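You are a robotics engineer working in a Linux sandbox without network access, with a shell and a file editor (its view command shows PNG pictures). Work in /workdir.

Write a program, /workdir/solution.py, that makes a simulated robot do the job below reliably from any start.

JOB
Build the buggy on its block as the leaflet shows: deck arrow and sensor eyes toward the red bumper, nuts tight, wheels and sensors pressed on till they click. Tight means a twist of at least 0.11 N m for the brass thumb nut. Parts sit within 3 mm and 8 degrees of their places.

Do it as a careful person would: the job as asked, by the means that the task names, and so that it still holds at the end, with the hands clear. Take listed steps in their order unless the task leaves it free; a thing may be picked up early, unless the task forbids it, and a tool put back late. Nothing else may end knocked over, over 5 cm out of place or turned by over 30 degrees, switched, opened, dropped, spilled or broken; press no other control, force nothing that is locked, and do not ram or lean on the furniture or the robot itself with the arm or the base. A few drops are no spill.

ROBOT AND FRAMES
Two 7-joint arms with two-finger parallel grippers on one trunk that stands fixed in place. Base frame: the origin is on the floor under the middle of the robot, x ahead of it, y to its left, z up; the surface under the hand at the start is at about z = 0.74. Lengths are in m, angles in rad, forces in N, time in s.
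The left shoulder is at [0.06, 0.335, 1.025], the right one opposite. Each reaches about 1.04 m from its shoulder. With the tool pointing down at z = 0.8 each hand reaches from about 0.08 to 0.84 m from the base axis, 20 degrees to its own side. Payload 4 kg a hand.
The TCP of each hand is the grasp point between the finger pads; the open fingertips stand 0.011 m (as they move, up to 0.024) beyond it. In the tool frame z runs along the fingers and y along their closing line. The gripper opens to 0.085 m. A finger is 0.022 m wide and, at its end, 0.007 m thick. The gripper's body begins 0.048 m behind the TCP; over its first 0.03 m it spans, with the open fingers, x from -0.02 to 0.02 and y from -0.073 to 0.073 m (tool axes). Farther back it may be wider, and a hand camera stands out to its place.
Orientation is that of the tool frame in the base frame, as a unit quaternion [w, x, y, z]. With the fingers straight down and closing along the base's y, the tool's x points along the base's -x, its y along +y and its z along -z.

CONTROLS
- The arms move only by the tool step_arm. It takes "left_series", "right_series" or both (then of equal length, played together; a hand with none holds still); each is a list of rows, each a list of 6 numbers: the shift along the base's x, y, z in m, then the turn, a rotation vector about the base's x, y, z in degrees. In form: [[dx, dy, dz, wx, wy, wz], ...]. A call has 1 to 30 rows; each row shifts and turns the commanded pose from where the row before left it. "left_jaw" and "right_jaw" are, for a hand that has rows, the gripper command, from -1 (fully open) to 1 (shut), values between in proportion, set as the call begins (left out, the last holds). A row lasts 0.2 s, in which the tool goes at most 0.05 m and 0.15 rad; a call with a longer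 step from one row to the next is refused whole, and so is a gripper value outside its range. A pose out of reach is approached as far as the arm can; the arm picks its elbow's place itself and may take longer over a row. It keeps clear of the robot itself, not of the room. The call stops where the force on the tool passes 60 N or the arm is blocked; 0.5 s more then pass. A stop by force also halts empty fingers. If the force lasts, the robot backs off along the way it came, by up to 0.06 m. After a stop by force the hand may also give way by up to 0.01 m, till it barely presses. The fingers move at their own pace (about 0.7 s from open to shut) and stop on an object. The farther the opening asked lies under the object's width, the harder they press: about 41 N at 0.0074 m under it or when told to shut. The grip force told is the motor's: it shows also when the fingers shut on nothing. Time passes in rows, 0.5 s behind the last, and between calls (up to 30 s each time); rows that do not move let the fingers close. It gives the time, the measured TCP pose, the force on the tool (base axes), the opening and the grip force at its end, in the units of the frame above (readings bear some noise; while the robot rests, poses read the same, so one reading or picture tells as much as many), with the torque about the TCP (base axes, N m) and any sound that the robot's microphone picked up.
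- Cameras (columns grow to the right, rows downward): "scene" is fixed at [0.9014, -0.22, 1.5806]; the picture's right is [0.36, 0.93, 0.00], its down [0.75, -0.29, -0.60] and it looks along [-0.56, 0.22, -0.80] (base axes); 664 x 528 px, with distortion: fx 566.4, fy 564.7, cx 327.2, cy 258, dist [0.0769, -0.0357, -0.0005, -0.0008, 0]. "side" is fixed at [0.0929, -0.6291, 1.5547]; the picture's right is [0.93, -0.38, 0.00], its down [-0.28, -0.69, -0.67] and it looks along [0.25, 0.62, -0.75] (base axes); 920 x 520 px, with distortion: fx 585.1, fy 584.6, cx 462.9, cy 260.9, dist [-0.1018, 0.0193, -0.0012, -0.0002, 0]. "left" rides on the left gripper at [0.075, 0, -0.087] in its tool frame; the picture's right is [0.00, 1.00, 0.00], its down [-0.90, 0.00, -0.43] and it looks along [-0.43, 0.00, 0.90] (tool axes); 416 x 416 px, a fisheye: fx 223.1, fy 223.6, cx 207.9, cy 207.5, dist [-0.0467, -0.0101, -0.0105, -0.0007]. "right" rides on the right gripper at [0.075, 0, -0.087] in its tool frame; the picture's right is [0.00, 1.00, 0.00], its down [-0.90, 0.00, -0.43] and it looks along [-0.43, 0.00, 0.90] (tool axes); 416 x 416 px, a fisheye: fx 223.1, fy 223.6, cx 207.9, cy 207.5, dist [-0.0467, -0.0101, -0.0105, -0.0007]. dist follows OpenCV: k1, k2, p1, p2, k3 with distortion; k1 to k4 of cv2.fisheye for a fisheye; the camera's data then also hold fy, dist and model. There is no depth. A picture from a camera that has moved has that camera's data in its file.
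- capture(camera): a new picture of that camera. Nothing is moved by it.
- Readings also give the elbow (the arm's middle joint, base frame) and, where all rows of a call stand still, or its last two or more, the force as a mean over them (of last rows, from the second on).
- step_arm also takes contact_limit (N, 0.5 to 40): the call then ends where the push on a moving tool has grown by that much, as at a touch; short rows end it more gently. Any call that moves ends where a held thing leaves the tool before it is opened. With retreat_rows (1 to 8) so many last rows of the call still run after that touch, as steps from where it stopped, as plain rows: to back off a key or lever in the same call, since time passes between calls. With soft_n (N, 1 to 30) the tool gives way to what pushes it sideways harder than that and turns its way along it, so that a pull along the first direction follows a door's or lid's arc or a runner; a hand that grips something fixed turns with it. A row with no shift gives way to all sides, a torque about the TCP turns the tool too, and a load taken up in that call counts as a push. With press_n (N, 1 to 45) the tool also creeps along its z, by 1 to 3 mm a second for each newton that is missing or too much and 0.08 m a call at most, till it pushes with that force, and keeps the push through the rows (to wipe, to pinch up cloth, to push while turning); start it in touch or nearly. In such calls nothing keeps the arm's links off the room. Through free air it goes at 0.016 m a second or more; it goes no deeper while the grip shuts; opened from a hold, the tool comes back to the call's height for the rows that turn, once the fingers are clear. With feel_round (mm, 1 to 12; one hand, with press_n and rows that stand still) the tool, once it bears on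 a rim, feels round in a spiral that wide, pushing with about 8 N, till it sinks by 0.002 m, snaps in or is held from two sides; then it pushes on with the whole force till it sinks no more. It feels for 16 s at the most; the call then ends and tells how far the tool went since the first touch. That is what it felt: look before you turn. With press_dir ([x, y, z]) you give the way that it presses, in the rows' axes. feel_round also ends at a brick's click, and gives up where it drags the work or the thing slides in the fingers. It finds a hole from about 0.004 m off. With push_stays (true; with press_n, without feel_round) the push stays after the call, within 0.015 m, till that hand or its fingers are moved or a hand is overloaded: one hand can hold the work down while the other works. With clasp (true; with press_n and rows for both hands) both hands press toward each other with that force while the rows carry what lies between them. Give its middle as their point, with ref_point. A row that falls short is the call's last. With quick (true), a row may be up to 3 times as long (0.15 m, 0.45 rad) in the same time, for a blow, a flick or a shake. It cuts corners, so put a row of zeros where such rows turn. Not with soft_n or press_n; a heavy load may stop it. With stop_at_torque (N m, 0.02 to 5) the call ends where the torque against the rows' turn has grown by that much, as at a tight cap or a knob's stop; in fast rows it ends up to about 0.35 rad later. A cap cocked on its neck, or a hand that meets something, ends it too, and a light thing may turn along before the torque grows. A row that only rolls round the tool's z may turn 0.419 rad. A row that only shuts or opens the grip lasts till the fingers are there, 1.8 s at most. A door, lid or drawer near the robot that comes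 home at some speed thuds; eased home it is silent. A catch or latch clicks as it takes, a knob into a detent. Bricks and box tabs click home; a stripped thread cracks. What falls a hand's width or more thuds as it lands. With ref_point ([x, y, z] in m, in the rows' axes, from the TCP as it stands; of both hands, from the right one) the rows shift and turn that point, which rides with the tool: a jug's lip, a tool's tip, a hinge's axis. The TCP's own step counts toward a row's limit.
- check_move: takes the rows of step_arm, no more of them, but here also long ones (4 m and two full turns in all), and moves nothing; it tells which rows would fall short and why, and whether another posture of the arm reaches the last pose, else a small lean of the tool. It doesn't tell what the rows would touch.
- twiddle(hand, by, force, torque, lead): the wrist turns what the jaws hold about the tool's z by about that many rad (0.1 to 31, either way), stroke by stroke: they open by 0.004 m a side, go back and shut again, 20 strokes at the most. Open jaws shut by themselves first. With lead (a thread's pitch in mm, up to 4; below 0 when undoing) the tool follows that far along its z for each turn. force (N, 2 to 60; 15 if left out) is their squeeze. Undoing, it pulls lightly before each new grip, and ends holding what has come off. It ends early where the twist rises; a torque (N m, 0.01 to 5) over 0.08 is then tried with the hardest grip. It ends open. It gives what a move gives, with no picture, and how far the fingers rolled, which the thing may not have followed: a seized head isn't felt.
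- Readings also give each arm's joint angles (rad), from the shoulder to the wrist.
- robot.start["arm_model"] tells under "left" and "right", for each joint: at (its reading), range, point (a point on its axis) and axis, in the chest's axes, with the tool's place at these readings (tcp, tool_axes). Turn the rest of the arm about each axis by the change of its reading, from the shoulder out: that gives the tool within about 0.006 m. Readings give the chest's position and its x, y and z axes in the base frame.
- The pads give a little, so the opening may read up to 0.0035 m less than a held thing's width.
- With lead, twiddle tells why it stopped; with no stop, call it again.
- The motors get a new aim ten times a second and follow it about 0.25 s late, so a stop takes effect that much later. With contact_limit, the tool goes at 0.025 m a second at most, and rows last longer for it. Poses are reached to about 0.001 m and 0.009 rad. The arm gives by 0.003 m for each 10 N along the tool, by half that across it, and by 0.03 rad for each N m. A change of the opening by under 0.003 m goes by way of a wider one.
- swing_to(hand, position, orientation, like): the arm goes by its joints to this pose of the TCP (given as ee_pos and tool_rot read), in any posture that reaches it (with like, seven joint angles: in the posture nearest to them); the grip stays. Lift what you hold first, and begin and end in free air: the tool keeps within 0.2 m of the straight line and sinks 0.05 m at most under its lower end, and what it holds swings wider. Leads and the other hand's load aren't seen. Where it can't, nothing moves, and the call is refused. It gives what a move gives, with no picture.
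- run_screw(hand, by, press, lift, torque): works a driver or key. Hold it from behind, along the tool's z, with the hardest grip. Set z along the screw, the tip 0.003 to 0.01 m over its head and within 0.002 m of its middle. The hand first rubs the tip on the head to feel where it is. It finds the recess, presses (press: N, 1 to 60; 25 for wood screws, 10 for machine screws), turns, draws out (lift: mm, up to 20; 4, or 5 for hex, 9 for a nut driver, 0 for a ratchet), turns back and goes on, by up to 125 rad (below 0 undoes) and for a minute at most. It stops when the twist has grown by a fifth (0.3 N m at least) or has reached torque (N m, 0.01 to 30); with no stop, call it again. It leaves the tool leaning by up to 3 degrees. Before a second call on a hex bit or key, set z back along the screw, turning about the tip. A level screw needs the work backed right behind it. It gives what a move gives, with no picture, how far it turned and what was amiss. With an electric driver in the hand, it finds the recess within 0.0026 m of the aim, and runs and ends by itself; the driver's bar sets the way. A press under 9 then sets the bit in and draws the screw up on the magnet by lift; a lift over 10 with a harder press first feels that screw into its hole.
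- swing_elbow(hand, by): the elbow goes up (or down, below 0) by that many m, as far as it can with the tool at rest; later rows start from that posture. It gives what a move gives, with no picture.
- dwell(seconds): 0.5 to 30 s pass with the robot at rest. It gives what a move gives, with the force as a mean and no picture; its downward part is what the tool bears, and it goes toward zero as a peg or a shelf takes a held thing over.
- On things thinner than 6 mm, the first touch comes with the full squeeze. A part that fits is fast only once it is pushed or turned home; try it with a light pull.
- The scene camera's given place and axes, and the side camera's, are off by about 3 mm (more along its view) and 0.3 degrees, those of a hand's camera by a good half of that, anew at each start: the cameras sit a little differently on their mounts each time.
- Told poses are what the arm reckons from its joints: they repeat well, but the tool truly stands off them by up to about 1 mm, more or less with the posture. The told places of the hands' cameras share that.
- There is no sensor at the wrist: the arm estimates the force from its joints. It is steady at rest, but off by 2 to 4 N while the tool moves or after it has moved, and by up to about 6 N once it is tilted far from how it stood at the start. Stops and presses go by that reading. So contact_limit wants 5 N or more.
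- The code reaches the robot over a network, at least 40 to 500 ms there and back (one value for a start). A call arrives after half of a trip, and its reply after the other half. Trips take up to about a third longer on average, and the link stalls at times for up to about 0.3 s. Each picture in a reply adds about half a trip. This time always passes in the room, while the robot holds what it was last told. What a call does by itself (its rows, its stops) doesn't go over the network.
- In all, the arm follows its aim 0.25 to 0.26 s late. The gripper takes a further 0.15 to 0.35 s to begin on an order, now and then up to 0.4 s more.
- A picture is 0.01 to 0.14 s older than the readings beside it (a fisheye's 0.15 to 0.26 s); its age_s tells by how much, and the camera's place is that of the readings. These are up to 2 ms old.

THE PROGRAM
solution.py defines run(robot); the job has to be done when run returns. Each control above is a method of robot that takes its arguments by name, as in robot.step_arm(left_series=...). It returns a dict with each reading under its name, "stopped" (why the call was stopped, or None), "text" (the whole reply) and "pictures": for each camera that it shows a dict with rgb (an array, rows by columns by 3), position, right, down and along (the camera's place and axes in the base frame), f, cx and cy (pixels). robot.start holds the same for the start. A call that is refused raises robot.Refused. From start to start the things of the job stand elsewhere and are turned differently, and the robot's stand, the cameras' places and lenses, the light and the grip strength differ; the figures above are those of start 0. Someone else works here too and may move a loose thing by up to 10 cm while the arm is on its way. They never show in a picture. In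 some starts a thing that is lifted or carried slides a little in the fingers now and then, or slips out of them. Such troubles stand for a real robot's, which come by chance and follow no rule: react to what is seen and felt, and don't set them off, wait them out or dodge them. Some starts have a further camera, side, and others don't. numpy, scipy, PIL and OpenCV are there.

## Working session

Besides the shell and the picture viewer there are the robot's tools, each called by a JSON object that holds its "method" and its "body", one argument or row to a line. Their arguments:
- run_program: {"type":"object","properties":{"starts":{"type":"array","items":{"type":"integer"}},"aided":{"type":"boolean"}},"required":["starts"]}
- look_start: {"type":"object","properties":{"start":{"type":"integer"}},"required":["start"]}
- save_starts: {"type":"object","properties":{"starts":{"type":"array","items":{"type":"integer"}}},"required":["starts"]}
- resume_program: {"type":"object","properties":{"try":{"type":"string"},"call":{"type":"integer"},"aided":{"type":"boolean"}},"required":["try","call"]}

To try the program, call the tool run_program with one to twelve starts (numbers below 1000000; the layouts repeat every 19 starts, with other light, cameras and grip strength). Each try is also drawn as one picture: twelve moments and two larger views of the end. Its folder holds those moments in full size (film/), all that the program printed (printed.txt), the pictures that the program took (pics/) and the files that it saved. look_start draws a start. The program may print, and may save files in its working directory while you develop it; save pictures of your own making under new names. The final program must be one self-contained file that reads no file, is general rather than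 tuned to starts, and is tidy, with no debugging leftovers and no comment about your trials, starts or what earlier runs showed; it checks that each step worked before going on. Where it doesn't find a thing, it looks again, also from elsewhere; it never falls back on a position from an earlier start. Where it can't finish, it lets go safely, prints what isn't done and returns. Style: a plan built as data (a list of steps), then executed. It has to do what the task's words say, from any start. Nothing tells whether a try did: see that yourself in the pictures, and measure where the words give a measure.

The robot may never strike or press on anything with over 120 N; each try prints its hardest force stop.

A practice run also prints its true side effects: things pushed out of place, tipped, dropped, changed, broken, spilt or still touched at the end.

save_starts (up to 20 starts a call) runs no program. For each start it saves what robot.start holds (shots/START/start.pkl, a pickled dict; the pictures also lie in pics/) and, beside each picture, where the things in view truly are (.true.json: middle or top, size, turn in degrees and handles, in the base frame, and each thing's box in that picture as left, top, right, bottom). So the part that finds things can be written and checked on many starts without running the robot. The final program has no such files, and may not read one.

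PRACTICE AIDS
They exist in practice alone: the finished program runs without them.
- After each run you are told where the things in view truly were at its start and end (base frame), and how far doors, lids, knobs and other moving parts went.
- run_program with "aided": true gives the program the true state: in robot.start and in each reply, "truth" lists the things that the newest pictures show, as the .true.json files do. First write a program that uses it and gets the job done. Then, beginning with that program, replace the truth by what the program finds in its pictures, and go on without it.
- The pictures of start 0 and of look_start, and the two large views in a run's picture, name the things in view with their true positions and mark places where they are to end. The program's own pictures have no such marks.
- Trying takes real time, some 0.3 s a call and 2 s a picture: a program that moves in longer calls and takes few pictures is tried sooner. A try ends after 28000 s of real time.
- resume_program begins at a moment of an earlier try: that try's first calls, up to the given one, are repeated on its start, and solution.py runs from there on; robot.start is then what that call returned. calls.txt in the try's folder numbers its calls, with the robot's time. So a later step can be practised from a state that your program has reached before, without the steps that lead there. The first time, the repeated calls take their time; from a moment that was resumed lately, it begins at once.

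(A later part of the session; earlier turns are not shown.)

```bash
cd /workdir && cat src/20_vision.py
```

```text
# ---------------------------------------------------------------- seeing

NEUTRAL = ("black", "steel", "white")
MAT_RGB = np.array([100, 125, 110])
# Hue and its tolerance in degrees, and the depth of tint that is too little and enough, from log(r/g) and log(g/b).
HUES = {"red": (-8, 16, 0.2, 0.35), "orange": (40, 12, 0.2, 0.33), "wood": (62, 12, 0.1, 0.15),
        "yellow": (84, 12, 0.22, 0.4), "brass": (96, 29, 0.27, 0.36), "glare": (100, 17, 0.07, 0.12),
        "green": (157, 14, 0.1, 0.17), "blue": (-140, 20, 0.12, 0.22), "navy": (-120, 20, 0.14, 0.25),
        "purple": (-57, 14, 0.14, 0.25)}


def colour_match(rgb, colour):
    """How much each pixel looks like a colour of the kit, from 0 to 1."""
    r, g, b = np.log(rgb + 6).transpose(2, 0, 1)
    tint, light = (r - g - 0.02) + 1j * (g - b - 0.02), np.maximum(np.maximum(r, g), b)
    neutral = ramp(np.abs(tint), 0.155, 0.09)

    def tinted(name):
        hue, tolerance, little, enough = HUES[name]
        off = np.abs(wrapped(np.degrees(np.angle(tint)) - hue))
        return ramp(off, tolerance + 7, tolerance) * ramp(np.abs(tint), little, enough) * ramp(light, 3, 3.5)

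    if colour == "bore":
        return ramp(cv2.morphologyEx(light, cv2.MORPH_BLACKHAT, np.ones((17, 17))), 0.1, 0.35)
    if colour == "bright":
        return neutral * ramp(light, 4.6, 5) * ramp(cv2.morphologyEx(light, cv2.MORPH_TOPHAT, np.ones((21, 21))), 0.06, 0.2)
    if colour in NEUTRAL:
        return neutral * {"white": ramp(light, 4.2, 4.8), "black": ramp(light, 5.2, 4.8), "steel": 1}[colour]
    if colour == "brass":
        return np.maximum(tinted("brass"), tinted("glare") * ramp(light, 5.05, 5.2))
    return tinted(colour)


class View:
    """A hand camera's picture, the camera's pose, and the solids that hide part of what it shows."""

    def __init__(self, picture, mount=np.eye(4), hiders=()):
        axes = np.stack([picture["right"], picture["down"], picture["along"]], 1)
        self.told = pose(picture["position"], Rotation.from_matrix(axes).as_matrix())
        self.frame = self.told @ mount
        self.focal = np.array([picture["f"], picture["fy"]])
        self.centre = np.array([picture["cx"], picture["cy"]])
        self.lens = np.asarray(picture["dist"], float)[:4]
        self.rgb = np.asarray(picture["rgb"], np.float32)
        self.hiders = list(hiders)
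        self.balance = np.ones(3, np.float32)
        self.maps = {}

    @property
    def eye(self):
        return self.frame[:3, 3]

    def project(self, points):
        local = (points - self.eye) @ self.frame[:3, :3]
        radius = np.hypot(local[..., 0], local[..., 1]) + 1e-12
        angle = np.minimum(np.arctan2(radius, local[..., 2]), 1.3)
        bent = angle * np.polyval([*self.lens[::-1], 1], angle ** 2)
        return self.centre + self.focal * local[..., :2] * (bent / radius)[..., None]

    def rays(self, pixels):
        flat = ((np.asarray(pixels, float) - self.centre) / self.focal).reshape(-1, 1, 2)
        flat = cv2.fisheye.undistortPoints(flat, np.eye(3), self.lens).reshape(-1, 2)
        return unit(np.c_[flat, np.ones(len(flat))]) @ self.frame[:3, :3].T

    def on_level(self, pixels, height):
        rays = self.rays(pixels)
        return self.eye + rays * ((height - self.eye[2]) / np.minimum(rays[:, 2], -0.05))[:, None]

    def behind(self, solids):
        """The same view, with more that hides."""
        result = copy(self)
        result.hiders = self.hiders + list(solids)
        return result

    def shows(self, points):
        """Which of these points lie in the picture with nothing known in front of them."""
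        pixels = self.project(points)
        inside = (np.abs(pixels - self.centre) < 0.97 * self.centre).all(1)
        inside &= np.linalg.norm((pixels - self.centre) / self.focal, axis=1) < 0.97
        depth = first_hit(self.hiders, self.eye, unit(points - self.eye))[0]
        return inside & (depth > np.linalg.norm(points - self.eye, axis=1) - 0.5 * MM)

    def likeness(self, colours):
        """How much each pixel looks like a colour, or like one of several."""
        if colours not in self.maps:
            self.maps[colours] = (
                np.max([self.likeness(colour) for colour in colours], axis=0) if isinstance(colours, tuple)
                else colour_match(cv2.GaussianBlur(self.rgb, (0, 0), 0.6) * self.balance, colours).astype(np.float32))
        return self.maps[colours]

    def mat_balance(self):
        """The gains that give the green mat its known colour in this picture."""
        r, g, b = np.log(cv2.GaussianBlur(self.rgb, (0, 0), 1.5) + 6).transpose(2, 0, 1)
        mat = (2 * g - r - b > 0.2) & (g > r + 0.03) & (g > b - 0.02) & (g > 3.7)
        return (MAT_RGB / np.median(self.rgb[mat], 0)).astype(np.float32) if mat.sum() > 3000 else None


def level_grid(low, high, step, height):
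    xs, ys = np.meshgrid(np.arange(low[0], high[0], step), np.arange(low[1], high[1], step), indexing="ij")
    return np.stack([xs, ys, np.full(xs.shape, height)], -1)


def sample(image, pixels):
    pixels = pixels.astype(np.float32)
    return cv2.remap(image, pixels[..., 0], pixels[..., 1], cv2.INTER_LINEAR, borderMode=cv2.BORDER_REPLICATE)


def visible_edges(view, solids, frame, colour, spacing=2.5):
    """Points on the model's edges that the view should show, some pixels apart, in the model's frame.

    With them come their tangents, and whether the model's key colour begins (1) or ends (-1) across each.
    """
    eye = carry(inverse(frame), view.eye)
    pixel = np.linalg.norm(eye) / view.focal[0]
    found = [solid.edges(eye, spacing * pixel) for solid in solids if not solid.vague]
    points, tangents = (np.vstack(part) for part in zip(*found))
    rays = unit(points - eye)
    clear = first_hit(solids, eye, rays)[0] > np.linalg.norm(points - eye, axis=1) - 0.3 * MM
    clear &= np.linalg.norm(np.cross(rays, tangents), axis=1) > 0.25
    points, tangents, rays = points[clear], tangents[clear], rays[clear]
    across = unit(np.cross(rays, tangents))
    colours = np.array([solid.colour for solid in solids] + ["nothing"])
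    sides, keep = [], np.ones(len(points), bool)
    for side in (-1, 1):
        _, near, face = first_hit(solids, eye, unit(rays + side * across * 0.2 / view.focal[0]))
        _, farther, _ = first_hit(solids, eye, unit(rays + side * across * 1.5 / view.focal[0]))
        keep &= (colours[near] == colours[farther]) & view.shows(carry(frame, points + side * across * 3 * pixel))
        sides.append((colours[near], np.where(near < 0, 0, face)))
    (before, face_before), (after, face_after) = sides
    keep &= (before != after) | (face_before != face_after)
    change = np.isin(after, colour).astype(int) - np.isin(before, colour)
    change[(before == "bore") | (after == "bore")] = 0
    return points[keep], tangents[keep], across[keep], change[keep], (before == after)[keep]


def find_edges(view, frame, edges, colour, reach):
    """Searches across each model edge: its pixel, the way across, how far off the real edge is, and how clear."""
    points, tangents, across, change, crease = edges
    pixels = view.project(carry(frame, points))
    along = unit(view.project(carry(frame, points + 1e-4 * tangents)) - pixels)
    normals = along[:, ::-1] * [1, -1]
    normals *= np.sign(((view.project(carry(frame, points + 1e-4 * across)) - pixels) * normals).sum(1))[:, None]
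    offsets = np.arange(-np.ceil(reach) - 2, np.ceil(reach) + 2.1, 0.5)
    lines = pixels[:, None] + offsets[:, None] * normals[:, None]
    profile = sum(sample(view.rgb, lines + k * along[:, None]) for k in (-0.8, 0, 0.8)) / 3
    key = sample(view.likeness(colour), lines)
    slope = np.linalg.norm(profile[:, 5:-1] + profile[:, 4:-2] - profile[:, 2:-4] - profile[:, 1:-5], axis=2)
    contrast = slope / (profile[:, 3:-3].sum(2) + 60)
    agreement = np.where(change[:, None] == 0, 0.6, 0.3 + 1.2 * change[:, None] * (key[:, 6:] - key[:, :-6]))
    strength = ramp(contrast, 0.05, 0.35) * np.clip(agreement, 0.02, 1) * np.where(crease, 0.5, 1)[:, None]
    peak = (slope[:, 1:-1] >= slope[:, :-2]) & (slope[:, 1:-1] > slope[:, 2:])
    offsets = offsets[4:-4]
    merit = peak * strength[:, 1:-1] * np.exp(-(offsets / reach) ** 2)
    row, best = np.arange(len(points)), merit.argmax(1)
    left, middle, right = (slope[row, best + k] for k in range(3))
    fraction = np.clip(0.25 * (left - right) / np.minimum(left - 2 * middle + right, -1e-6), -0.25, 0.25)
    return pixels, normals, offsets[best] + fraction, strength[row, best + 1] * peak[row, best]


@dataclass
class Fit:
    frame: np.ndarray
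    support: float      # the share of the expected edges that the pictures bear out
    count: int


def scales(spread):
    return np.r_[np.array(spread[:3]) * MM, np.radians(spread[3:])]


def fit(views, solids, colour, start, spread, reach):
    """Fits a model's pose to the views. Spread tells how far it may shift along, and turn about, each axis."""
    frame, basis = start, np.diag(scales(spread))
    state, support, count = np.zeros(6), 0.0, 0
    for width in [w for w in (16, 11, 8, 6, 4, 3, 2) if w <= reach] + [1.5, 1.2]:
        seen = [(view, visible_edges(view, solids, frame, colour)) for view in views]
        seen = [(view, edges) for view, edges in seen if len(edges[0])]
        count = sum(len(edges[0]) for _, edges in seen)
        if count < 8:
            return Fit(frame, 0.0, count)
        worth = sum((np.where(edges[3] == 0, 0.6, 1) * np.where(edges[4], 0.5, 1)).sum() for _, edges in seen)
        for _ in range(2):
            rows, trials = [], [nudged(frame, 0.01 * step) for step in basis.T]
            for view, edges in seen:
                pixels, normals, miss, weight = find_edges(view, frame, edges, colour, width)
                moved = view.project(np.array([carry(trial, edges[0]) for trial in trials]))
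                rows.append((((moved - pixels) * normals).sum(2).T / 0.01, miss, weight))
            slopes, misses, weights = (np.concatenate(part) for part in zip(*rows))
            step = np.zeros(6)
            for scale in np.array([0.8, 0.5, 0.35, 0.3]) * width:
                trust = weights / (1 + ((misses - slopes @ step) / scale) ** 2) / max(0.5, 0.3 * width) ** 2
                step = np.linalg.solve(slopes.T * trust @ slopes + np.eye(6), slopes.T * trust @ misses - state)
            state += step
            frame = nudged(start, basis @ state)
            support = (weights * np.exp(-((misses - slopes @ step) / 0.9) ** 2)).sum() / worth
    return Fit(frame, support, count)


def fit_mount(views, frames):
    """How the camera truly sits on the hand, from where views turned different ways each saw the same thing."""
    def split(state):
        return (nudged(frames[0], state[:6] * scales((10, 10, 10, 0.3, 0.3, 5))),
                nudged(np.eye(4), state[6:] * scales((1.5, 1.5, 2.5, 0.2, 0.2, 0.2))))

    def misfit(state):
        thing, mount = split(state)
        errors = [difference(view.told @ mount @ inverse(view.frame) @ frame, thing) for view, frame in zip(views, frames)]
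        return np.r_[np.ravel(errors / scales((0.3, 0.3, 0.4, 0.3, 0.3, 0.1))), state]

    return split(least_squares(misfit, np.zeros(12), loss="soft_l1", f_scale=2).x)


def slide(views, solids, colour, start, reach, step, plane=(X, Y)):
    """Slides a model over a plane to where its key colour's borders suit the views best: the pose and the merit."""
    ticks = np.arange(-(reach // step), reach // step + 1) * step * MM
    shifts = np.stack(np.meshgrid(ticks, ticks), -1).reshape(-1, 1, 2) @ np.array(plane)
    merit, count = np.zeros(len(shifts)), 0
    for view in views:
        points, _, across, change, _ = visible_edges(view, solids, start, colour, spacing=4)
        width = max(0.7 * step * MM, 1.5 * np.linalg.norm(start[:3, 3] - view.eye) / view.focal[0])
        points, across = points[change != 0], (across * change[:, None] * width)[change != 0]
        if len(points):
            inside, outside = (sample(view.likeness(colour), view.project(carry(start, points + side * across) + shifts))
                               for side in SIDES)
            merit, count = merit + (inside - outside).sum(1), count + len(points)
    return shifted(start, shifts[merit.argmax(), 0]), merit.max() / max(count, 1)


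def cover(views, solids, colours, frame):
    """How well the colours suit the model: those within its outline are its own, and those just outside aren't."""
    inside, outside, solids = {colour: [] for colour in (*colours, "bore")}, [], placed(solids, frame)
    for view in views:
        outline = view.project(corners(solids))
        step = max(0.7, np.ptp(outline, axis=0).max() / 50)
        ticks = [np.arange(low, high, step) for low, high in zip(outline.min(0) - 6 * step, outline.max(0) + 6 * step)]
        pixels = np.stack(np.meshgrid(*ticks), -1)
        rays = view.rays(pixels)
        depth, index, _ = first_hit(solids, view.eye, rays)
        depth[index < 0] = np.linalg.norm(frame[:3, 3] - view.eye) + 0.05
        clear = view.shows(view.eye + rays * depth[:, None]).reshape(pixels.shape[:2])
        index = index.reshape(pixels.shape[:2])
        for i, solid in enumerate(solids):
            if solid.colour in inside:
                inside[solid.colour].extend(sample(view.likeness(solid.colour), pixels)[clear & (index == i)])
        away = cv2.distanceTransform((index < 0).astype(np.uint8), cv2.DIST_L2, 3)
        outside.extend(sample(view.likeness(colours), pixels)[clear & (away * step > 1.5) & (away < 5.5)])
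    bores = inside.pop("bore")
    shares = [sum(matches) / max(len(matches), 10) for matches in inside.values()]
    suits = np.average(shares, weights=[len(matches) ** 0.5 + 1e-6 for matches in inside.values()])
    return (suits - sum(outside) / max(len(outside), 10)) * (0.5 + 0.5 * (sum(bores) + 7) / (len(bores) + 10))


def marking(view, solids, mark, frame):
    """How much a view speaks for a model's mark being there (above zero) or against it."""
    view, spots = view.behind(placed(solids, frame)), carry(frame, mark.skin(1.2 * MM))
    if mark.colour in ("bore", "white"):
        return (boring if mark.colour == "bore" else lettering)(view, mark.moved(frame))
    alike = [solid.grown(0.7 * MM) for solid in solids if solid is not mark and {solid.colour, mark.colour} <= set(NEUTRAL)]
    spots = spots[view.shows(spots)]
    spots = spots[first_hit(placed(alike, frame), view.eye, unit(spots - view.eye))[1] < 0]
    return (sample(view.likeness(mark.colour), view.project(spots)[None]) - 0.3).sum() if len(spots) else 0


def lightness(view, face, points):
    """The lightness at a grid of points on a flat solid, in mm from its middle; None if the view doesn't show them all."""
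    points = carry(face.frame, points * MM + face.half * Z)
    return np.log(sample(view.rgb, view.project(points)).mean(2) + 6) if view.shows(points[::4, ::4].reshape(-1, 3)).all() else None


def boring(view, bore):
    """How much a view speaks for a bore about there, darker than all of its rim, or against it."""
    ring, middles = np.array([spin[:, 0] for spin in ROUND]), level_grid((-3, -3), (3.1, 3.1), 0.75, 0).reshape(-1, 1, 3)
    hole, rim = (lightness(view, bore, middles + ring * share * bore.half[0] / MM) for share in (0.3, 1.5))
    if hole is None or rim is None:
        return 0
    slant = angle_between(bore.frame[:3, 2], view.eye - bore.frame[:3, 3])
    return 100 * np.clip((rim.min(1) - hole.mean(1)).max() - 0.2, -0.2, 0.3) * ramp(slant, 68, 56)


def lettering(view, label):
    """How much a view speaks for the longer of a label's two lines of print being the upper one, or against it."""
    points = level_grid((-19, -8), (19.1, 8.1), 0.5, 0)
    light = lightness(view, label, points)
    if light is None:
        return 0
    ink = np.maximum(np.percentile(light, 75) - light - 0.03, 1e-6)
    lower, upper = (np.cov(points[:, 0, 0], aweights=half.sum(1), ddof=0) ** 0.5 for half in (ink[:, :16], ink[:, 17:]))
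    return 5 * (upper - lower)
```

```bash
cd /workdir && cat src/30_hand.py src/40_bench.py
```

```text
# ---------------------------------------------------------------- moving

STILL = [0.0] * 6
UPPER_ARM, FOREARM, WRIST_TO_TCP = 0.421, 0.314, 0.31
CAMERA_PLACE = np.array([0.075, 0, -0.0875])
ELBOW_UP = [0, 0.26, 0, 1.66, 0, 1.22, 0]
FAST, SLOW, CREEP = 45 * MM, 15 * MM, 2 * MM      # lengths of a row


class Trouble(Exception):
    """A step didn't work; it may work when tried anew."""


class Lost(Trouble):
    """A part isn't where it should be; it is likely near the point."""

    def __init__(self, message, point):
        super().__init__(message)
        self.point = point


def tool_rotation(yaw, lean=(0, 0, 0)):
    """Fingers down, turned by yaw degrees, then leant by a rotation vector in degrees."""
    return Rotation.from_rotvec(np.radians(lean)).as_matrix() @ turn(Z, yaw) @ DOWN


def yaw_and_lean(rotation):
    lean = swing(-Z, rotation[:, 2])
    return yaw_of(lean.T @ rotation @ DOWN), np.degrees(rotvec(lean))


def as_row(step):
    return [*map(float, step[:3]), *map(float, np.degrees(step[3:]))]


class Hand:
    """One arm with its gripper and camera."""

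    def __init__(self, robot, name):
        self.robot, self.name, self.reading = robot, name, robot.start
        self.side = 1 if name == "left" else -1
        model = robot.start["arm_model"][name]
        self.shoulder = np.array(robot.start["chest position"]) + model["point"][1]
        self.roll_sign = -np.sign(np.dot(model["axis"][6], np.array(model["tool_axes"])[:, 2]))
        self.aim = self.tool
        self.mount, self.balance = np.eye(4), np.ones(3, np.float32)
        self.misplacings = []   # how far the camera's told places were from those that follow from the tool's
        self.load = None        # the part that it holds, with its frame in that of the tool
        self.load_width = 0.0
        self.slid = False       # whether the load has moved in the fingers
        self.clicked = False    # whether a snap has sounded, with no pop after it
        self.parked = False
        self.refused = []       # poses that turned out not to work

    @property
    def tool(self):
        w, x, y, z = self.reading[self.name + "_tool_rot"]
        return pose(self.reading[self.name + "_ee_pos"], Rotation.from_quat([x, y, z, w]).as_matrix())

    @property
    def opening(self):
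        return self.reading[self.name + "_grip_width"]

    @property
    def force(self):
        return np.array(self.reading[self.name + "_ft_force"])

    @property
    def joints(self):
        return np.array(self.reading[self.name + "_joint angles"])

    def solids(self):
        """The gripper and its load in the tool frame."""
        return gripper(self.opening) + (self.load.solids if self.load else [])

    def posture(self, tools):
        """With the elbow up: the wrist's distance from the shoulder, its bend, and its roll from mid-range."""
        to_wrist = tools[..., :3, 3] - WRIST_TO_TCP * tools[..., :3, 2] - self.shoulder
        span, way = np.linalg.norm(to_wrist, axis=-1), unit(to_wrist)
        along = np.clip((span ** 2 + FOREARM ** 2 - UPPER_ARM ** 2) / (2 * span * FOREARM), -1, 1)[..., None]
        forearm = along * way - np.sqrt(1 - along ** 2) * unit(Z - way * way[..., 2:])
        x, y, z = np.einsum("...i,...ij->j...", forearm, tools[..., :3, :3])
        return span, np.degrees(np.arctan2(np.hypot(x, y), z)), np.degrees(np.arctan2(y, x))

    def strain(self, tools):
        """How awkward poses are for the arm: 0 is easy, and from 10 on they are likely out of reach."""
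        span, bend, roll = self.posture(tools)
        lean = np.degrees(np.arccos(np.clip(-tools[..., 2, 2], -1, 1)))
        across = -self.side * tools[..., 1, 3] + 0.7 * np.maximum(0.45 - tools[..., 0, 3], 0)
        strain = (10 * ramp(span, 0.33, 0.245) ** 2 + 10 * ramp(span, 0.62, 0.728) ** 2 + 10 * ramp(bend, 90, 118) ** 2
                  + 5 * ramp(bend, 30, 5) ** 2 + 10 * ramp(np.abs(roll), 110, 185) ** 2 + (roll / 180) ** 2
                  + 6 * ramp(across, 0.15, 0.45) + 6 * ramp(across, 0.35, 0.45) + (lean / 30) ** 2 + 50 * ((lean > 63) | (span > 0.735) | (span < 0.23) | (bend > 122)))
        for refused in self.refused:
            strain += 20 * ((np.linalg.norm(tools[..., :3, 3] - refused[:3, 3], axis=-1) < 0.07)
                            & ((tools[..., :3, :3] * refused[:3, :3]).sum((-1, -2)) > 2.85))
        return strain

    def route(self, waypoints):
        """Poses close together through the waypoints, with the wrist rolling the way that its range allows."""
        here, roll = self.aim, np.degrees(self.roll_sign * self.joints[6])
        poses = [here]
        for goal, step in waypoints:
            (yaw, lean), (goal_yaw, goal_lean) = yaw_and_lean(here[:3, :3]), yaw_and_lean(goal[:3, :3])
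            by, goal_roll = wrapped(goal_yaw - yaw), self.posture(goal)[2]
            if abs(by) > 20 or distance(goal, here) > 0.1:
                by += 360 * np.round((goal_roll - roll - by) / 360)
                roll = goal_roll
            count = max(distance(goal, here) / step, (abs(by) + np.linalg.norm(goal_lean - lean)) / 8.2)
            count = int(np.ceil(count + 1e-6))
            for k in np.arange(1, count + 1) / count:
                poses.append(pose(here[:3, 3] + k * (goal[:3, 3] - here[:3, 3]),
                                  tool_rotation(yaw + k * by, lean + k * (goal_lean - lean))))
            here = goal
        return poses

    @staticmethod
    def rows(poses):
        return [as_row(difference(after, before)) for before, after in zip(poses, poses[1:])]

    def can_follow(self, *goals):
        """Asks the robot whether the arm gets through these poses."""
        poses = self.route([(goal, FAST) for goal in goals])
        picks = np.unique(np.linspace(0, len(poses) - 1, 30).round().astype(int))
        try:
            reply = self.robot.check_move(**{self.name + "_series": self.rows([poses[i] for i in picks])})
        except self.robot.Refused:
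            return False
        return "fall short" not in reply["text"]

    def call(self, control, **arguments):
        self.parked = False
        self.reading = getattr(self.robot, control)(**arguments)
        for sound in re.findall(r"snap|click|pop", "".join(re.findall(r"heard:.*", self.reading["text"]))):
            self.clicked = sound != "pop"
        if self.load and self.opening < self.load_width - 4 * MM:
            lost, self.load, self.aim = self.load, None, self.tool
            raise Lost(f"the {lost.kind.name} slipped out of the fingers", carry(self.tool, lost.middle))
        return self.reading

    def play(self, rows, opening=None, **options):
        """Runs rows, and tells whether they ran to their end."""
        if opening is not None:
            options[self.name + "_jaw"] = float(np.clip(1 - 2 * opening / FULL_OPENING, -1, 1))
        for first in range(0, len(rows), 30):
            self.call("step_arm", **{self.name + "_series": rows[first:first + 30]}, **options)
            for row in rows[first:first + 30]:
                self.aim = nudged(self.aim, np.r_[row[:3], np.radians(row[3:])])
            off = difference(self.tool, self.aim)
            astray = np.linalg.norm(off[:3]) > (4 + options.get("contact_limit", 0) / 3) * MM or np.linalg.norm(off[3:]) > 0.04
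            if self.reading["stopped"] or astray or "press_n" in options:
                self.aim = self.tool
            if self.reading["stopped"] or astray:
                return False
        return True

    def move(self, *waypoints, opening=None, rest=0, **options):
        """Goes through waypoints, each a pose and the length of a row on the way to it."""
        arrived = self.play(self.rows(self.route(waypoints)) + [STILL] * rest, opening, **options)
        if not options:
            self.aim = nudged(self.aim, 0.4 * difference(self.tool, self.aim))
        return arrived

    def shift(self, by, step, **options):
        return self.move((shifted(self.aim, by), step), **options)

    def set_opening(self, opening):
        self.play([STILL], opening)

    def touch(self, goal, step=CREEP, limit=6):
        """Goes toward a pose till it meets something, and tells whether it did."""
        return not self.move((goal, step), contact_limit=limit)

    def roll(self, degrees, opening=None, position=None):
        """Sets the fingers, turns clockwise about them as a screw is tightened, then goes to a position near by."""
        count = int(abs(degrees) // 20) + 1
        rows = [STILL] * 3 * (opening is not None) + [as_row(np.r_[0, 0, 0, self.aim[:3, 2] * np.radians(degrees) / count])] * count
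        return self.play(rows + ([] if position is None else [as_row(np.r_[position - self.aim[:3, 3], 0, 0, 0])]), opening)

    def unfold(self, goal):
        """Goes to a pose in free air by the joints, which brings the elbow back up."""
        x, y, z, w = Rotation.from_matrix(goal[:3, :3]).as_quat()
        try:
            self.call("swing_to", hand=self.name, position=goal[:3, 3].tolist(), orientation=[w, x, y, z], like=ELBOW_UP)
        except self.robot.Refused:
            return
        self.aim = goal if distance(goal, self.tool) < 4 * MM else self.tool

    def look(self, hiders=()):
        picture = self.robot.capture(camera=self.name)["pictures"][self.name]
        self.misplacings.append(picture["position"] - carry(self.tool, CAMERA_PLACE))
        picture = {**picture, "position": picture["position"] - np.mean(self.misplacings, 0)}
        view = View(picture, self.mount, placed(gripper(self.opening)[:-2], self.tool) + list(hiders))
        view.balance = self.balance
        return view


# ---------------------------------------------------------------- what lies where

TABLE_HEIGHT = 0.74
# How far a fit may move a part from its guess: in mm along x, y and z, and in degrees about them.
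LYING, LEANING, FREE = (3, 3, 0.05, 0.05, 0.05, 8), (3, 3, 0.5, 2, 2, 8), (4, 4, 4, 12, 12, 12)
# The ratings from which a part is worth a closer look, counts as seen from afar and from close by, and is where expected.
LIKELY, PLAIN, FOUND, THERE = 0.17, 0.62, 0.38, 0.27
SEARCH_MARGIN = 0.2           # how far beyond the mat parts are sought
ALIKE = [NEUTRAL, ("bright", "white", "steel"), ("blue", "navy"), ("yellow", "brass", "wood"), ("red", "pink")]


@dataclass(eq=False)
class Part:
    kind: Kind
    frame: np.ndarray

    @property
    def solids(self):
        return placed(self.kind.solids, self.frame)

    @property
    def middle(self):
        return carry(self.frame, self.kind.middle)


def nearest_views(views, point, count):
    """The views that show a point best: from near, and not at the rim of the picture."""
    def poorness(view):
        return np.linalg.norm(point - view.eye) * (1 + ramp(angle_between(point - view.eye, view.frame[:3, 2]), 38, 52))

    return sorted((view for view in views if view.shows(point[None])[0]), key=poorness)[:count]


def evidence(views, colours, points, known=()):
    """How much each point of a grid has these colours, over the views in which nothing known accounts for that."""
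    flat = points.reshape(-1, 3)
    alike = set(colours).union(*(group for group in ALIKE if set(group) & set(colours)))
    misleading = [solid.grown(3 * MM) for solid in known if solid.colour in alike]
    total, weights = np.zeros(len(flat)), np.full(len(flat), 1 / 0.45 ** 3)
    for view in views:
        ranges = np.linalg.norm(flat - view.eye, axis=1)
        seen = np.flatnonzero(ranges < 2 * (view.eye[2] - flat[:, 2]))
        seen = seen[view.behind(known).shows(flat[seen])]
        seen = seen[first_hit(misleading, view.eye, unit(flat[seen] - view.eye))[1] < 0]
        total[seen] += sample(view.likeness(colours), view.project(points)).ravel()[seen] / ranges[seen] ** 3
        weights[seen] += 1 / ranges[seen] ** 3
    return (total / weights).reshape(points.shape[:2]).astype(np.float32)


def best_of(pairs):
    return max(pairs, key=lambda pair: pair[1])


def slide_part(kind, views, *search):
    return best_of(slide(views, solids, colours, *search) for solids, colours in kind.looks)


def refit(kind, frame, views, spread, reach):
    """Fits a part near a frame, and rates the fit by its edges and its colours from 0 to about 1."""
    def rated(solids, colours):
        result = fit(views, solids, colours, frame, spread, reach)
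        suits = cover(views, solids, colours, result.frame) if result.support else 0
        return result.frame, np.sqrt(max(suits, 0) * result.support / 0.7)

    return best_of(rated(*look) for look in kind.looks)


def sureness(kind, frame, views):
    """How much more the views speak for a part's mark being where this frame has it than where its flipped twin does."""
    return sum(marking(view, kind.solids, kind.mark, frame) - marking(view, kind.solids, kind.mark, frame @ kind.flip) for view in views)


def right_way_round(kind, frame, rating, views):
    if frame is None or not kind.mark or sureness(kind, frame, views) > -2:
        return frame, rating
    return frame @ kind.flip, max(rating, refit(kind, frame @ kind.flip, views, LEANING, 2)[1])


def sagging(kind, frame, view):
    """How far a held part has slid down from this frame, as far as a view makes that plain."""
    options = [refit(kind, shifted(frame, -drop * MM * Z), [view], (0.5, 0.5, 2, 1, 1, 1), 3) for drop in range(0, 25, 4)]
    found, rating = best_of(options)
    drop, sight = frame[2, 3] - found[2, 3], unit(view.eye - carry(frame, kind.middle))
    plain = drop * np.hypot(*sight[:2]) > 1.8 * MM and rating > 0.3 and (drop < 6 * MM or rating > 1.5 * options[0][1])
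    return drop if plain and drop > 3 * MM else 0


def find_chassis(views):
    """The frame of the chassis, with x toward its red bumper; None if the views don't show it."""
    points = level_grid((0.15, -0.6), (0.85, 0.6), 5 * MM, TABLE_HEIGHT + 35 * MM)
    blue = cv2.GaussianBlur(evidence(views, ("blue",), points), (0, 0), 7)
    point = points[np.unravel_index(blue.argmax(), blue.shape)]
    views, plate = nearest_views(views, point, 2), CHASSIS[:1]
    rough, _ = best_of(slide(views, plate, "blue", pose(point, turn(Z, yaw)), 42, 6) for yaw in range(0, 180, 5))
    rough = slide(views, plate, "blue", rough, 6, 2)[0]
    ends = [fit(views, CHASSIS, "blue", rough @ pose(rotation=turn(Z, yaw)), (5, 5, 0.05, 0.05, 0.05, 3), 2).frame
            for yaw in (0, 180)]
    best = max(ends, key=lambda frame: cover(views, CHASSIS[1:2], ("red",), frame))
    return best if cover(views, CHASSIS, ("blue",), best) > 0.55 and cover(views, CHASSIS[1:2], ("red",), best) > 0.05 else None


class Bench:
    """The mat, the leaflet, the buggy so far and the loose parts."""

    def __init__(self, chassis):
        self.chassis = chassis
        self.mat = chassis @ inverse(BLOCK)
        self.leaflet = []
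        self.mounted = {}       # for each step its part, with its frame in that of the chassis
        self.loose = []

    @property
    def table_height(self):
        return self.mat[2, 3] - 8 * MM

    def floors(self):
        return placed(MAT, self.mat) + [Solid(pose((0.5, 0, self.table_height - 0.05)), np.array([1, 1, 0.05]), False)]

    def mat_rim(self):
        points = carry(self.mat, MAT[0].edges(Z, 3 * MM)[0])
        return points[points[:, 2] > self.mat[2, 3] - 0.1 * MM] - MM * Z

    def buggy(self, without=None):
        """Its solids in the frame of the chassis."""
        return CHASSIS + [solid for part in self.mounted.values() if part is not without for solid in part.solids]

    def solids(self, *without):
        loose = [solid for part in self.loose if part not in without for solid in part.solids]
        return placed(HOLDERS, self.mat) + self.leaflet + placed(self.buggy(*without[:1]), self.chassis) + loose

    def seat(self, step):
        """Where a step's part belongs, given how the part that carries it sits."""
        if step.on is None:
            return self.chassis @ step.seat
        return self.chassis @ self.mounted[step.on].frame @ inverse(step.on.seat) @ step.seat

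    def way(self, step):
        return self.chassis[:3, :3] @ step.way

    def ground(self, points):
        """The height of the mat, the table, the deck's rails or the buggy under each point."""
        plates = [solid for solid in self.buggy() if not solid.is_round]
        eye, flat = np.array([0.5, 0, 100.0]), points.reshape(-1, 3)
        rays = unit(flat - eye)
        depth = first_hit(placed(plates, self.chassis) + placed(RAILS, self.mat) + self.floors(), eye, rays)[0]
        return (eye[2] + depth * rays[:, 2]).reshape(points.shape[:-1])

    def lying(self, kind, point, rotation):
        """The frame of a part that lies flat, turned like this, on what is under it at the point."""
        frame = pose(point - rotation @ kind.middle, rotation)
        skin = carry(frame, kind.skin)
        skin = skin[skin[:, 2] < skin[:, 2].min() + 15 * MM]
        return shifted(frame, Z * (self.ground(point + 0.6 * (skin - point)) - skin[:, 2]).max())

    def bridging(self, kind, point, rotation):
        """Its frames, one for each near edge of the mat, if it has tipped over that edge onto the table."""
        frames, local = [], carry(inverse(self.mat), point)
        for axis in (0, 1):
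            if -0.3 * kind.size < abs(local[axis]) - MAT[0].half[axis] < kind.size:
                edge, options = np.cross(Z, self.mat[:3, axis] * np.sign(local[axis])), []
                for tilt in range(6, 37, 3):
                    frame = pose(point - turn(edge, tilt) @ rotation @ kind.middle, turn(edge, tilt) @ rotation)
                    skin = carry(frame, kind.skin)
                    options.append(shifted(frame, Z * (self.ground(skin) - skin[:, 2]).max()))
                frames.append(min(options, key=lambda frame: carry(frame, kind.middle)[2]))
        return frames

    def sightings(self, kind, views, known):
        """Spots with the colour of a kind and about its size, the likeliest first."""
        step, reach = max(2 * MM, kind.size / 12), np.abs(self.mat[:3, :3]) @ MAT[0].half + SEARCH_MARGIN
        eyes = np.array([view.eye for view in views])
        points = level_grid(np.maximum(eyes.min(0) - 0.25, self.mat[:3, 3] - reach),
                            np.minimum(eyes.max(0) + 0.25, self.mat[:3, 3] + reach), step, self.table_height)
        points[..., 2] = self.ground(points)
        table = evidence(views, ("wood", "green", "blue", "orange"), points)
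        on_table, spots = ramp(cv2.GaussianBlur(table, (0, 0), 1.5 * kind.size / step), 0.15, 0.3), []
        for colour, height in kind.clues:
            found = evidence(views, (colour,), points + height * MM * Z, known)
            inner, outer = (cv2.GaussianBlur(found, (0, 0), share * kind.size / step) for share in (0.4, 1.0))
            merit = (inner - outer) * on_table
            peaks = (merit == cv2.dilate(merit, np.ones((7, 7)))) & (merit > 0.05)
            spots += zip(merit[peaks], points[peaks] + min(0.4 * kind.size, 25 * MM) * Z)
        spots = [point for _, point in sorted(spots, key=lambda spot: -spot[0])]
        return [point for i, point in enumerate(spots) if all(np.linalg.norm(point - better) > 0.6 * kind.size for better in spots[:i])]

    def identify(self, kind, point, views):
        """The frame in which a part best explains what the views show near a point, and its rating."""
        best, step = (None, 0.0), max(1.5, kind.size / MM / 10)
        for rank, rest in enumerate(kind.rests):
            on_end = kind.is_round and abs(rest[2, 2]) > 0.999
            yaws = [0] if on_end else range(0, 360 if len(kind.turns) in (1, len(ROUND)) else 180, 15)
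            guesses = [self.lying(kind, point, self.mat[:3, :3] @ turn(Z, yaw) @ rest) for yaw in yaws]
            slid = [slide_part(kind, views, guess, 6 * step, step) for guess in guesses]
            for guess, _ in sorted(slid, key=lambda pair: -pair[1])[:2]:
                middle, rotation = carry(guess, kind.middle), guess[:3, :3]
                poses = [(self.lying(kind, middle, rotation), LYING, 0)]
                poses += [(frame, LEANING, 0.04) for frame in self.bridging(kind, middle, rotation)]
                for frame, spread, doubt in poses:
                    frame = slide_part(kind, views, frame, 3 * step, step)[0]
                    frame, rating = refit(kind, frame, views, spread, 4)
                    best = best_of([best, (frame, rating - doubt - 0.08 * (rank >= kind.usual))])
            if best[1] > 0.7 and rank + 1 >= kind.usual:
                break
        return right_way_round(kind, *best, views)

    def scrutinise(self, kind, point, views):
        """Like identify, but for close views from several sides, which also tell of a part that lies askew."""
        frame, rating = self.identify(kind, point, views)
        if frame is None:
            return frame, rating
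        best, middle = (frame, rating + 0.06), carry(frame, kind.middle)
        for tilt, axis in [(0, X)] + [(tilt, axis) for tilt in (25, -25, 45, -45) for axis in frame[:3, :3].T if abs(axis[2]) < 0.8]:
            if tilt and best[1] > 0.75:
                break
            start = pose(middle, turn(axis, tilt)) @ shifted(frame, -middle)
            for plane in ((X, Y), (X, Z), (Y, Z)):
                start = slide_part(kind, views, start, 8, 2, plane)[0]
            best = best_of([best, refit(kind, start, views, FREE, 8)])
        return right_way_round(kind, *best, views)

    def add(self, kind, frame):
        """Notes a loose part; a round one is taken to be spun so that its y lies level."""
        if kind.is_round:
            axis = frame[:3, 2] * (-1 if len(kind.turns) > len(ROUND) and frame[2, 2] < 0 else 1)
            level = unit(np.cross(Z, axis) if abs(axis[2]) < 0.99 else np.cross(axis, self.mat[:3, 0]))
            frame = pose(frame[:3, 3], np.stack([np.cross(level, axis), level, axis], 1))
        self.loose.append(Part(kind, frame))

    def is_taken(self, point):
        """Whether a known loose part is there."""
        return any(solid.gap(point[None])[0] < 2 * MM for part in self.loose for solid in part.solids)

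    def candidates(self, kind, views, count):
        """Frames with their ratings, the best first, in which the views may show so many more parts of a kind."""
        known, found = self.solids(), []
        hidden = [view.behind(known) for view in views]
        for point in self.sightings(kind, views, known)[:count + 8]:
            close = nearest_views(hidden, point + 3 * MM * Z, 3)
            if close and all(np.linalg.norm(point - carry(frame, kind.middle)) > kind.size for frame, rating in found if rating > 0.4):
                found.append(self.identify(kind, point, close))
            if sum(rating > PLAIN for _, rating in found) >= count:
                break
        return sorted((pair for pair in found if pair[1] > LIKELY), key=lambda pair: -pair[1])

    def track(self, views):
        """Updates where the buggy stands, and tells whether the views agree with that."""
        loose = [solid for part in self.loose for solid in part.solids]
        views, buggy, colours = [view.behind(loose) for view in views], self.buggy(), ("blue", "orange")
        result = fit(views, buggy, colours, self.chassis, (2, 2, 0.05, 0.05, 0.05, 1.5), 4)
        if result.count < 100:
            return True
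        if result.support < 0.3:
            start, _ = best_of(slide(views, buggy, colours, self.chassis @ pose(rotation=turn(Z, yaw)), 30, 3) for yaw in range(-12, 13, 2))
            result = max(result, fit(views, buggy, colours, start, (3, 3, 0.05, 0.05, 0.05, 2), 8), key=lambda option: option.support)
        DEBUG("track", result.support, result.count)
        if result.support > 0.2:
            self.chassis = pose((*result.frame[:2, 3], self.chassis[2, 3]), turn(Z, yaw_of(result.frame)))
        return result.support > 0.2

    def in_place(self, step, views):
        """The frame of a step's part on the chassis if the views show it in its seat, or else None."""
        kind, seat, others = KINDS[step.kind], self.seat(step), self.solids(self.mounted.get(step))
        views = [view.behind(others) for view in views]
        frame, rating = refit(kind, seat, views, (1.5, 1.5, 0.7, 1, 1, 1.5), 4)
        frame = kind.alike(frame, seat)
        DEBUG("in place? " + step.title, difference(frame, seat), rating)
        if rating > THERE and within(frame, seat, *((3, 8) if step.action != "lay" else (2.2, 1.5 if step.kind == "deck" else 5))):
            return inverse(self.chassis) @ frame
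        return None

    def free_spots(self, part):
        """Level spots with room for a part and the fingers: the nearest, and the roomiest on each side of the buggy."""
        size = part.kind.size
        points = level_grid((0.32, -0.5), (0.6, 0.42), 0.015, self.mat[2, 3] + 4 * MM).reshape(-1, 3)
        room = np.min([solid.gap(points) for solid in self.solids(part)], axis=0) - size
        on_mat, on_buggy = carry(inverse(self.mat), points), carry(inverse(self.chassis), points)
        past_rim = (np.abs(on_mat) - MAT[0].half)[:, :2].max(1)
        level = (np.abs(past_rim) > size + 4 * MM) & (past_rim < size + 0.05) & (on_mat[:, 1] > size - MAT[0].half[1])
        usable = level & (room > 20 * MM) & (np.abs(on_buggy[:, :2]) > np.array([0.12, 0.11]) + size).any(1)
        way = np.linalg.norm(points - part.middle, axis=1)
        cramp = np.linalg.norm(points[:, :2] - [0.45, -0.05], axis=1) / 6 - np.minimum(room, 0.08)
        choices = [(usable, way), (usable & (on_buggy[:, 0] > 0), cramp), (usable & (on_buggy[:, 0] < 0), cramp)]
        return points[sorted({np.where(some, cost, np.inf).argmin() for some, cost in choices if some.any()})]

    def find_leaflet(self, views):
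        """Looks for the leaflet beyond the mat; its pictures of parts would mislead, and the hands must miss it."""
        start = self.mat[:3, 3] + [0.26, 0, -8 * MM]
        rough, _ = best_of(slide(views, LEAFLET, "white", pose(start, turn(Z, yaw)), 300, 20) for yaw in range(-24, 25, 8))
        close, merit = best_of(slide(views, LEAFLET, "white", rough @ pose(rotation=turn(Z, yaw)), 30, 6) for yaw in (-3, 0, 3))
        if merit > 0.4:
            frame = fit(views, LEAFLET, "white", close, (10, 10, 0.5, 0.1, 0.1, 3), 8).frame
            self.leaflet = placed(LEAFLET + LEAFLET_STAND, frame)
        return merit


def DEBUG(*a):
    pass
```

```bash
cd /workdir && cat src/45_steps.py src/50_planning.py
```

```text
# ---------------------------------------------------------------- the plan

@dataclass(eq=False)
class Step:
    action: str                 # the method of the builder that does it
    title: str
    kind: str = None
    seat: np.ndarray = None     # where the part belongs, in the frame of the chassis
    depth: float = 0            # how many mm it goes from first meeting its seat till it is home
    way: tuple = (0, 0, -1)     # the way that it goes there
    on: "Step" = None           # the step that brought the part which it sits on, or works on
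    covers: list = field(default_factory=list)


CORNERS = [(a, b, f"{end} {side}") for a, end in zip(SIDES, ("front", "rear")) for b, side in zip(SIDES, ("left", "right"))]

LAY_BATTERY = Step("lay", "battery", "battery", pose_mm(0, 0, 9.5), 6)
LAY_MOTORS = [Step("lay", f"{name} motor", "motor", pose_mm(40.45 * a, 40.5 * b, 11, np.diag([a, b, a * b])), 6)
              for a, b, name in CORNERS]
LAY_SPACERS = [Step("lay", f"{name} spacer", "spacer", pose_mm(86 * a, 36 * b, 11.5), 31.5) for a, b, name in CORNERS]
LAY_DECK = Step("lay", "deck", "deck", pose_mm(0, 0, 27), 8.5)
START_NUTS = [Step("screw_on", f"{name} nut", "nut", pose_mm(86 * a, 36 * b, 32), 4.5) for a, b, name in CORNERS]
CLICK_WHEELS = [Step("click", f"{name} wheel", "wheel", pose_mm(61.55 * a, 68.5 * b, 11, turn(X, 90 * b)), 9.5, (0, -b, 0), motor)
                for (a, b, name), motor in zip(CORNERS, LAY_MOTORS)]
CLICK_SONAR = Step("click", "sonar", "sonar", pose_mm(78.3, 0, 34.8), 6.5, on=LAY_DECK)
CLICK_SCANNER = Step("click", "scanner", "scanner", pose_mm(-18, 0, 51.5), 9, on=LAY_DECK)

PLAN = [
    Step("prepare", "finding the kit"),
    LAY_BATTERY, *LAY_MOTORS, *LAY_SPACERS,
    Step("check", "check before the deck goes on", covers=[LAY_BATTERY, *LAY_MOTORS, *LAY_SPACERS]),
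    LAY_DECK,
    *[step for nut in START_NUTS for step in (nut, Step("tighten", f"tightening the {nut.title}", on=nut))],
    Step("centre", "setting the buggy straight for its wheels"),
    *CLICK_WHEELS,
    Step("centre", "setting the buggy straight for its sensors"),
    CLICK_SONAR, CLICK_SCANNER,
    Step("centre", "setting the buggy straight on its block"),
    Step("check", "last check", covers=[*START_NUTS, *CLICK_WHEELS, CLICK_SONAR, CLICK_SCANNER]),
]
SEARCH_ORDER = ("deck", "motor", "battery", "wheel", "scanner", "sonar", "nut", "spacer")


# ---------------------------------------------------------------- choosing grips and ways

HOVER = 45 * MM
RELEASE = 2.5 * MM      # how far each finger draws back from a part that it lets go
EASY, HARD = 12, 22     # the costs of a transfer above which the part is better laid down first, and it isn't tried
HEADROOM = 50 * MM      # over the table, for a hand that passes where something may have been put
SAG = 12 * MM           # more room under a load, which may slide down in the fingers
# Bare spots on the deck that lie well over the block, so that a push there doesn't tip the buggy.
HOLDING_SPOTS = [(-52, 0, 27), (-68, 0, 27), *[(x, y * b, 27) for x, y in ((71, 16), (35, 28), (3, 22)) for b in SIDES]]


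class Room:
    """What a hand must keep clear of, between some places."""

    def __init__(self, bench, solids, *places):
        places = np.array([place[:3, 3] for place in places])
        skins = [solid.skin(max(3 * MM, solid.half.min() / 4)) for solid in solids if solid not in bench.leaflet]
        points = np.vstack(skins + [bench.mat_rim()])
        self.points = points[((points > places.min(0) - 0.3) & (points < places.max(0) + 0.3)).all(1)]
        self.slabs = [floor.grown(-MM) for floor in bench.floors()] + [sheet.grown(12 * MM) for sheet in bench.leaflet]

    def gap(self, solids, frames):
        """How near a body comes to anything in any of its frames; all beyond 2 cm counts as that much."""
        points, gap = corners(solids), 0.02
        low, high = points.min(0) - gap, points.max(0) + gap
        for frame in frames:
            near = carry(inverse(frame), self.points)
            near = near[((near > low) & (near < high)).all(1)]
            gap = min(gap, *(slab.gap(carry(frame, points)).min() for slab in self.slabs),
                      *(solid.gap(near).min() for solid in solids if len(near)))
            if gap < 0:
                break
        return gap

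    def crowding(self, solids, frames):
        gap = self.gap(solids, frames)
        return 10 * ramp(gap, 3 * MM, 0) ** 2 + 50 * (gap < 0)

    def placing_cost(self, width, entry):
        """What it costs a tool pose to bring a part of that width along an entry, let it go and leave."""
        shut, loose = gripper(width), gripper(width + 2 * RELEASE)

        def cost(tool):
            leaving = self.crowding(loose, [tool, backed(tool, 15 * MM), backed(tool, HOVER)])
            return leaving if leaving > 50 else max(leaving, self.crowding(shut, [shifted(tool, -k * entry) for k in (0, 0.5, 1)]))

        return cost


def cheapest(options, costs, extra, bound, patience=None):
    """The option with the least cost under a bound; the extra cost is only worked out where it could matter."""
    best = None
    for i in np.argsort(costs)[:patience]:
        if costs[i] >= bound:
            break
        cost = costs[i] + extra(options[i])
        if cost < bound:
            best, bound = options[i], cost
    return best, bound


def scraping(tools, opening, floor):
    """The cost of tool poses in which the hand would come too near a floor of that height."""
    lowest = (tools[..., 2, :3] @ outline(opening).T).min(-1) + tools[..., 2, 3]
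    return 50 * (lowest < floor + 0.5 * MM)


def spun(kind, frames):
    """All frames that give a part the places and looks of these."""
    return np.concatenate([frame @ np.array([pose(rotation=spin) for spin in kind.turns]) for frame in frames])


@dataclass
class Transfer:
    hand: Hand
    part: Part
    grip: Grip
    margin: float       # between each open finger and the part
    pick: np.ndarray    # poses of the tool
    place: np.ndarray
    entry: np.ndarray   # the last stretch of the way to the place
    cost: float


def plan_transfer(bench, hands, grips, goals, entry, without, part, bound):
    """The easiest hand, grip and poses that take a part to one of the goals, along an entry; None if there is none."""
    others = bench.solids(part, without)
    around, beside = (Room(bench, solids, part.frame) for solids in (others + part.solids, others))
    there = Room(bench, others, *goals)
    starts, ends, options = spun(part.kind, [part.frame]), spun(part.kind, goals), []
    start_floor, end_floors = (np.minimum((frames[:, 2, :3] @ corners(part.kind.solids).T).min(1) + frames[:, 2, 3], bench.mat[2, 3])
                               for frames in (starts, ends))
    for grip in grips:
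        picks, places = starts @ grip.tool, ends @ grip.tool
        at_start = scraping(picks, grip.width, start_floor)
        for hand in hands if at_start.min() == 0 else ():
            pick_costs = hand.strain(picks) + at_start
            place_costs = hand.strain(places) + scraping(places, grip.width, end_floors)
            own = grip.cost + 0.5 * hand.parked
            options.append((own + pick_costs.min() + place_costs.min(), own, hand, grip, picks, pick_costs, places, place_costs))

    best = None
    for least, own, hand, grip, picks, pick_costs, places, place_costs in sorted(options, key=lambda option: option[0])[:150]:
        if least >= bound - 0.3:
            break
        place, place_cost = cheapest(places, place_costs, there.placing_cost(grip.width, entry), bound - own - pick_costs.min(), 12)
        for margin, haste in ((5 * MM, 0), (3 * MM, 1.5)) if place is not None else ():
            shut, wide = gripper(grip.width), gripper(grip.width + 2 * margin)

            def at_pick(tool):
                cost = beside.crowding(shut, [tool])
                return cost if cost > 50 else max(cost, around.crowding(wide, [tool, backed(tool, 15 * MM), backed(tool, HOVER)]))

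            pick, pick_cost = cheapest(picks, pick_costs, at_pick, bound - own - place_cost - haste, 12)
            if pick is not None:
                bound = own + place_cost + haste + pick_cost
                best = Transfer(hand, part, grip, margin, pick, place, entry, bound)
    return best


def resting_frames(bench, part, rest):
    """The frames in which a part could be laid down one way up, on free spots."""
    yaws = [0] if part.kind.is_round and abs(rest[2, 2]) > 0.999 else range(0, 360, 30)
    return [bench.lying(part.kind, spot, bench.mat[:3, :3] @ turn(Z, yaw) @ rest) for spot in bench.free_spots(part) for yaw in yaws]


def handiest(kind, frames, onward):
    """Those of the frames from which a part's onward transfer would be about the easiest."""
    costs = []
    for frame in frames:
        transfer = onward(Part(kind, frame), min(costs + [HARD]) + 2)
        costs.append(transfer.cost if transfer else np.inf)
    return [frame for frame, cost in zip(frames, costs) if cost <= min(costs + [HARD]) + 2]


def plan_set_down(bench, hand, origin):
    """The pose of the tool that lays its load down: where it came from if that will do, or else on a free spot."""
    part = Part(hand.load.kind, hand.tool @ hand.load.frame)
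    for goals in ([origin] if origin is not None else [], *(resting_frames(bench, part, rest) for rest in part.kind.rests)):
        if goals:
            tools = spun(part.kind, goals) @ inverse(hand.load.frame)
            tool, _ = cheapest(tools, hand.strain(tools), Room(bench, bench.solids(), *goals).placing_cost(hand.opening, -20 * MM * Z), 45)
            if tool is not None:
                return tool
    raise Trouble(f"there is nowhere to lay the {part.kind.name} down")


def easiest(hands, tools):
    """The hand and the one of these poses that suit each other best."""
    return min(((hand, tool) for hand in hands for tool in tools), key=lambda pair: pair[0].strain(pair[1]) + 0.5 * pair[0].parked)


def plan_looks(bench, hands, point, count, back):
    """A hand, and its poses for so many slanted views of a point from different sides, about so far back."""
    room, body, best = Room(bench, bench.solids(), pose(point)), gripper(FULL_OPENING), None
    for hand in hands:
        tools = []
        for yaw in range(0, 360, 20):
            options = [backed(pose(point, tool_rotation(yaw) @ turn(Y, lean)), back + more) for lean in (-20, 0, 20) for more in (0, 0.03)]
            tools += [tool for tool in options if hand.strain(tool) < 5 and room.gap(body, [tool]) > 10 * MM
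                      and corners(placed(body[:2], tool))[:, 2].min() > bench.table_height + HEADROOM][:1]
        merit = len(tools) - 3 * hand.parked - sum(hand.strain(tool) for tool in tools) / 5
        if tools and (best is None or merit > best[0]):
            best = merit, hand, sorted(tools, key=lambda tool: hand.posture(tool)[2])
    if best is None:
        return None, []
    _, hand, tools = best
    tools = [tools[round(k * (len(tools) - 1))] for k in (np.linspace(0.1, 0.9, count) if count > 1 else [0.5])]
    return hand, tools if hand.posture(hand.aim)[2] < 0 else tools[::-1]


def clear_way(bench, hand, goal, opening, extra):
    """Waypoints up, across and down to a goal, no higher than the hand and its load need to pass over everything."""
    room, body = Room(bench, bench.solids() + extra, hand.aim, goal), hand.solids() + gripper(opening)[:10]
    lowest = max(hand.aim[2, 3], goal[2, 3])
    if distance(hand.aim, goal) > 0.06:
        hanging = max(end[2, 3] - corners(placed(body, end))[:, 2].min() for end in (hand.aim, goal))
        lowest = max(lowest, bench.table_height + HEADROOM + hanging)
    for level in np.arange(lowest, 1.1, 15 * MM).tolist() + [1.1]:
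        up, over = (shifted(end, (level - end[2, 3]) * Z) for end in (hand.aim, goal))
        if room.gap(body, hand.route([(up, 1), (over, 25 * MM)])[1:]) > 12 * MM:
            break
    return [shifted(end, Z * SAG * bool(hand.load)) for end in (up, over)] + [goal]


def plan_hold(bench, hand, worker, work):
    """The pose in which a hand's shut fingers bear on the deck, near the other hand's work but well clear of it."""
    body, tools, levers = gripper(0), [], []
    for spot, yaw, lean, toward in product(np.array(HOLDING_SPOTS) * MM, range(0, 360, 45), (20, 32), (-35, 0, 35)):
        rotation = tool_rotation(yaw, -hand.side * lean * turn(Z, toward)[:, 0])
        tips = corners(body[:2]) @ rotation.T
        tools.append(pose(carry(bench.chassis, spot) - tips[tips[:, 2] < tips[:, 2].min() + MM].mean(0), rotation))
        levers.append(abs(spot[0] - carry(inverse(bench.chassis), work[0][:3, 3])[0]) / 0.05 + abs(spot[1]) / 0.015)
    tools = np.array(tools)
    wrists = tools[:, :3, 3] - WRIST_TO_TCP * tools[:, :3, 2]
    apart = hand.side * (wrists[:, 1] - backed(work[0], WRIST_TO_TCP)[1, 3])
    room = Room(bench, bench.solids(), bench.chassis)
    busy = Room(bench, [solid.grown(10 * MM) for tool in work for solid in placed(worker.solids(), tool)], bench.chassis)

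    def crowding(tool):
        cost = 20 * ramp(busy.gap(body, [tool, backed(tool, HOVER)]), 20 * MM, 0) ** 2
        return cost if cost >= 20 else cost + room.crowding(body, [shifted(tool, 4 * MM * Z)])

    tool, _ = cheapest(tools, hand.strain(tools) + 10 * ramp(apart, 0.25, 0.1) + levers, crowding, 20)
    if tool is None:
        raise Trouble("no hand can hold the buggy down")
    return tool
```

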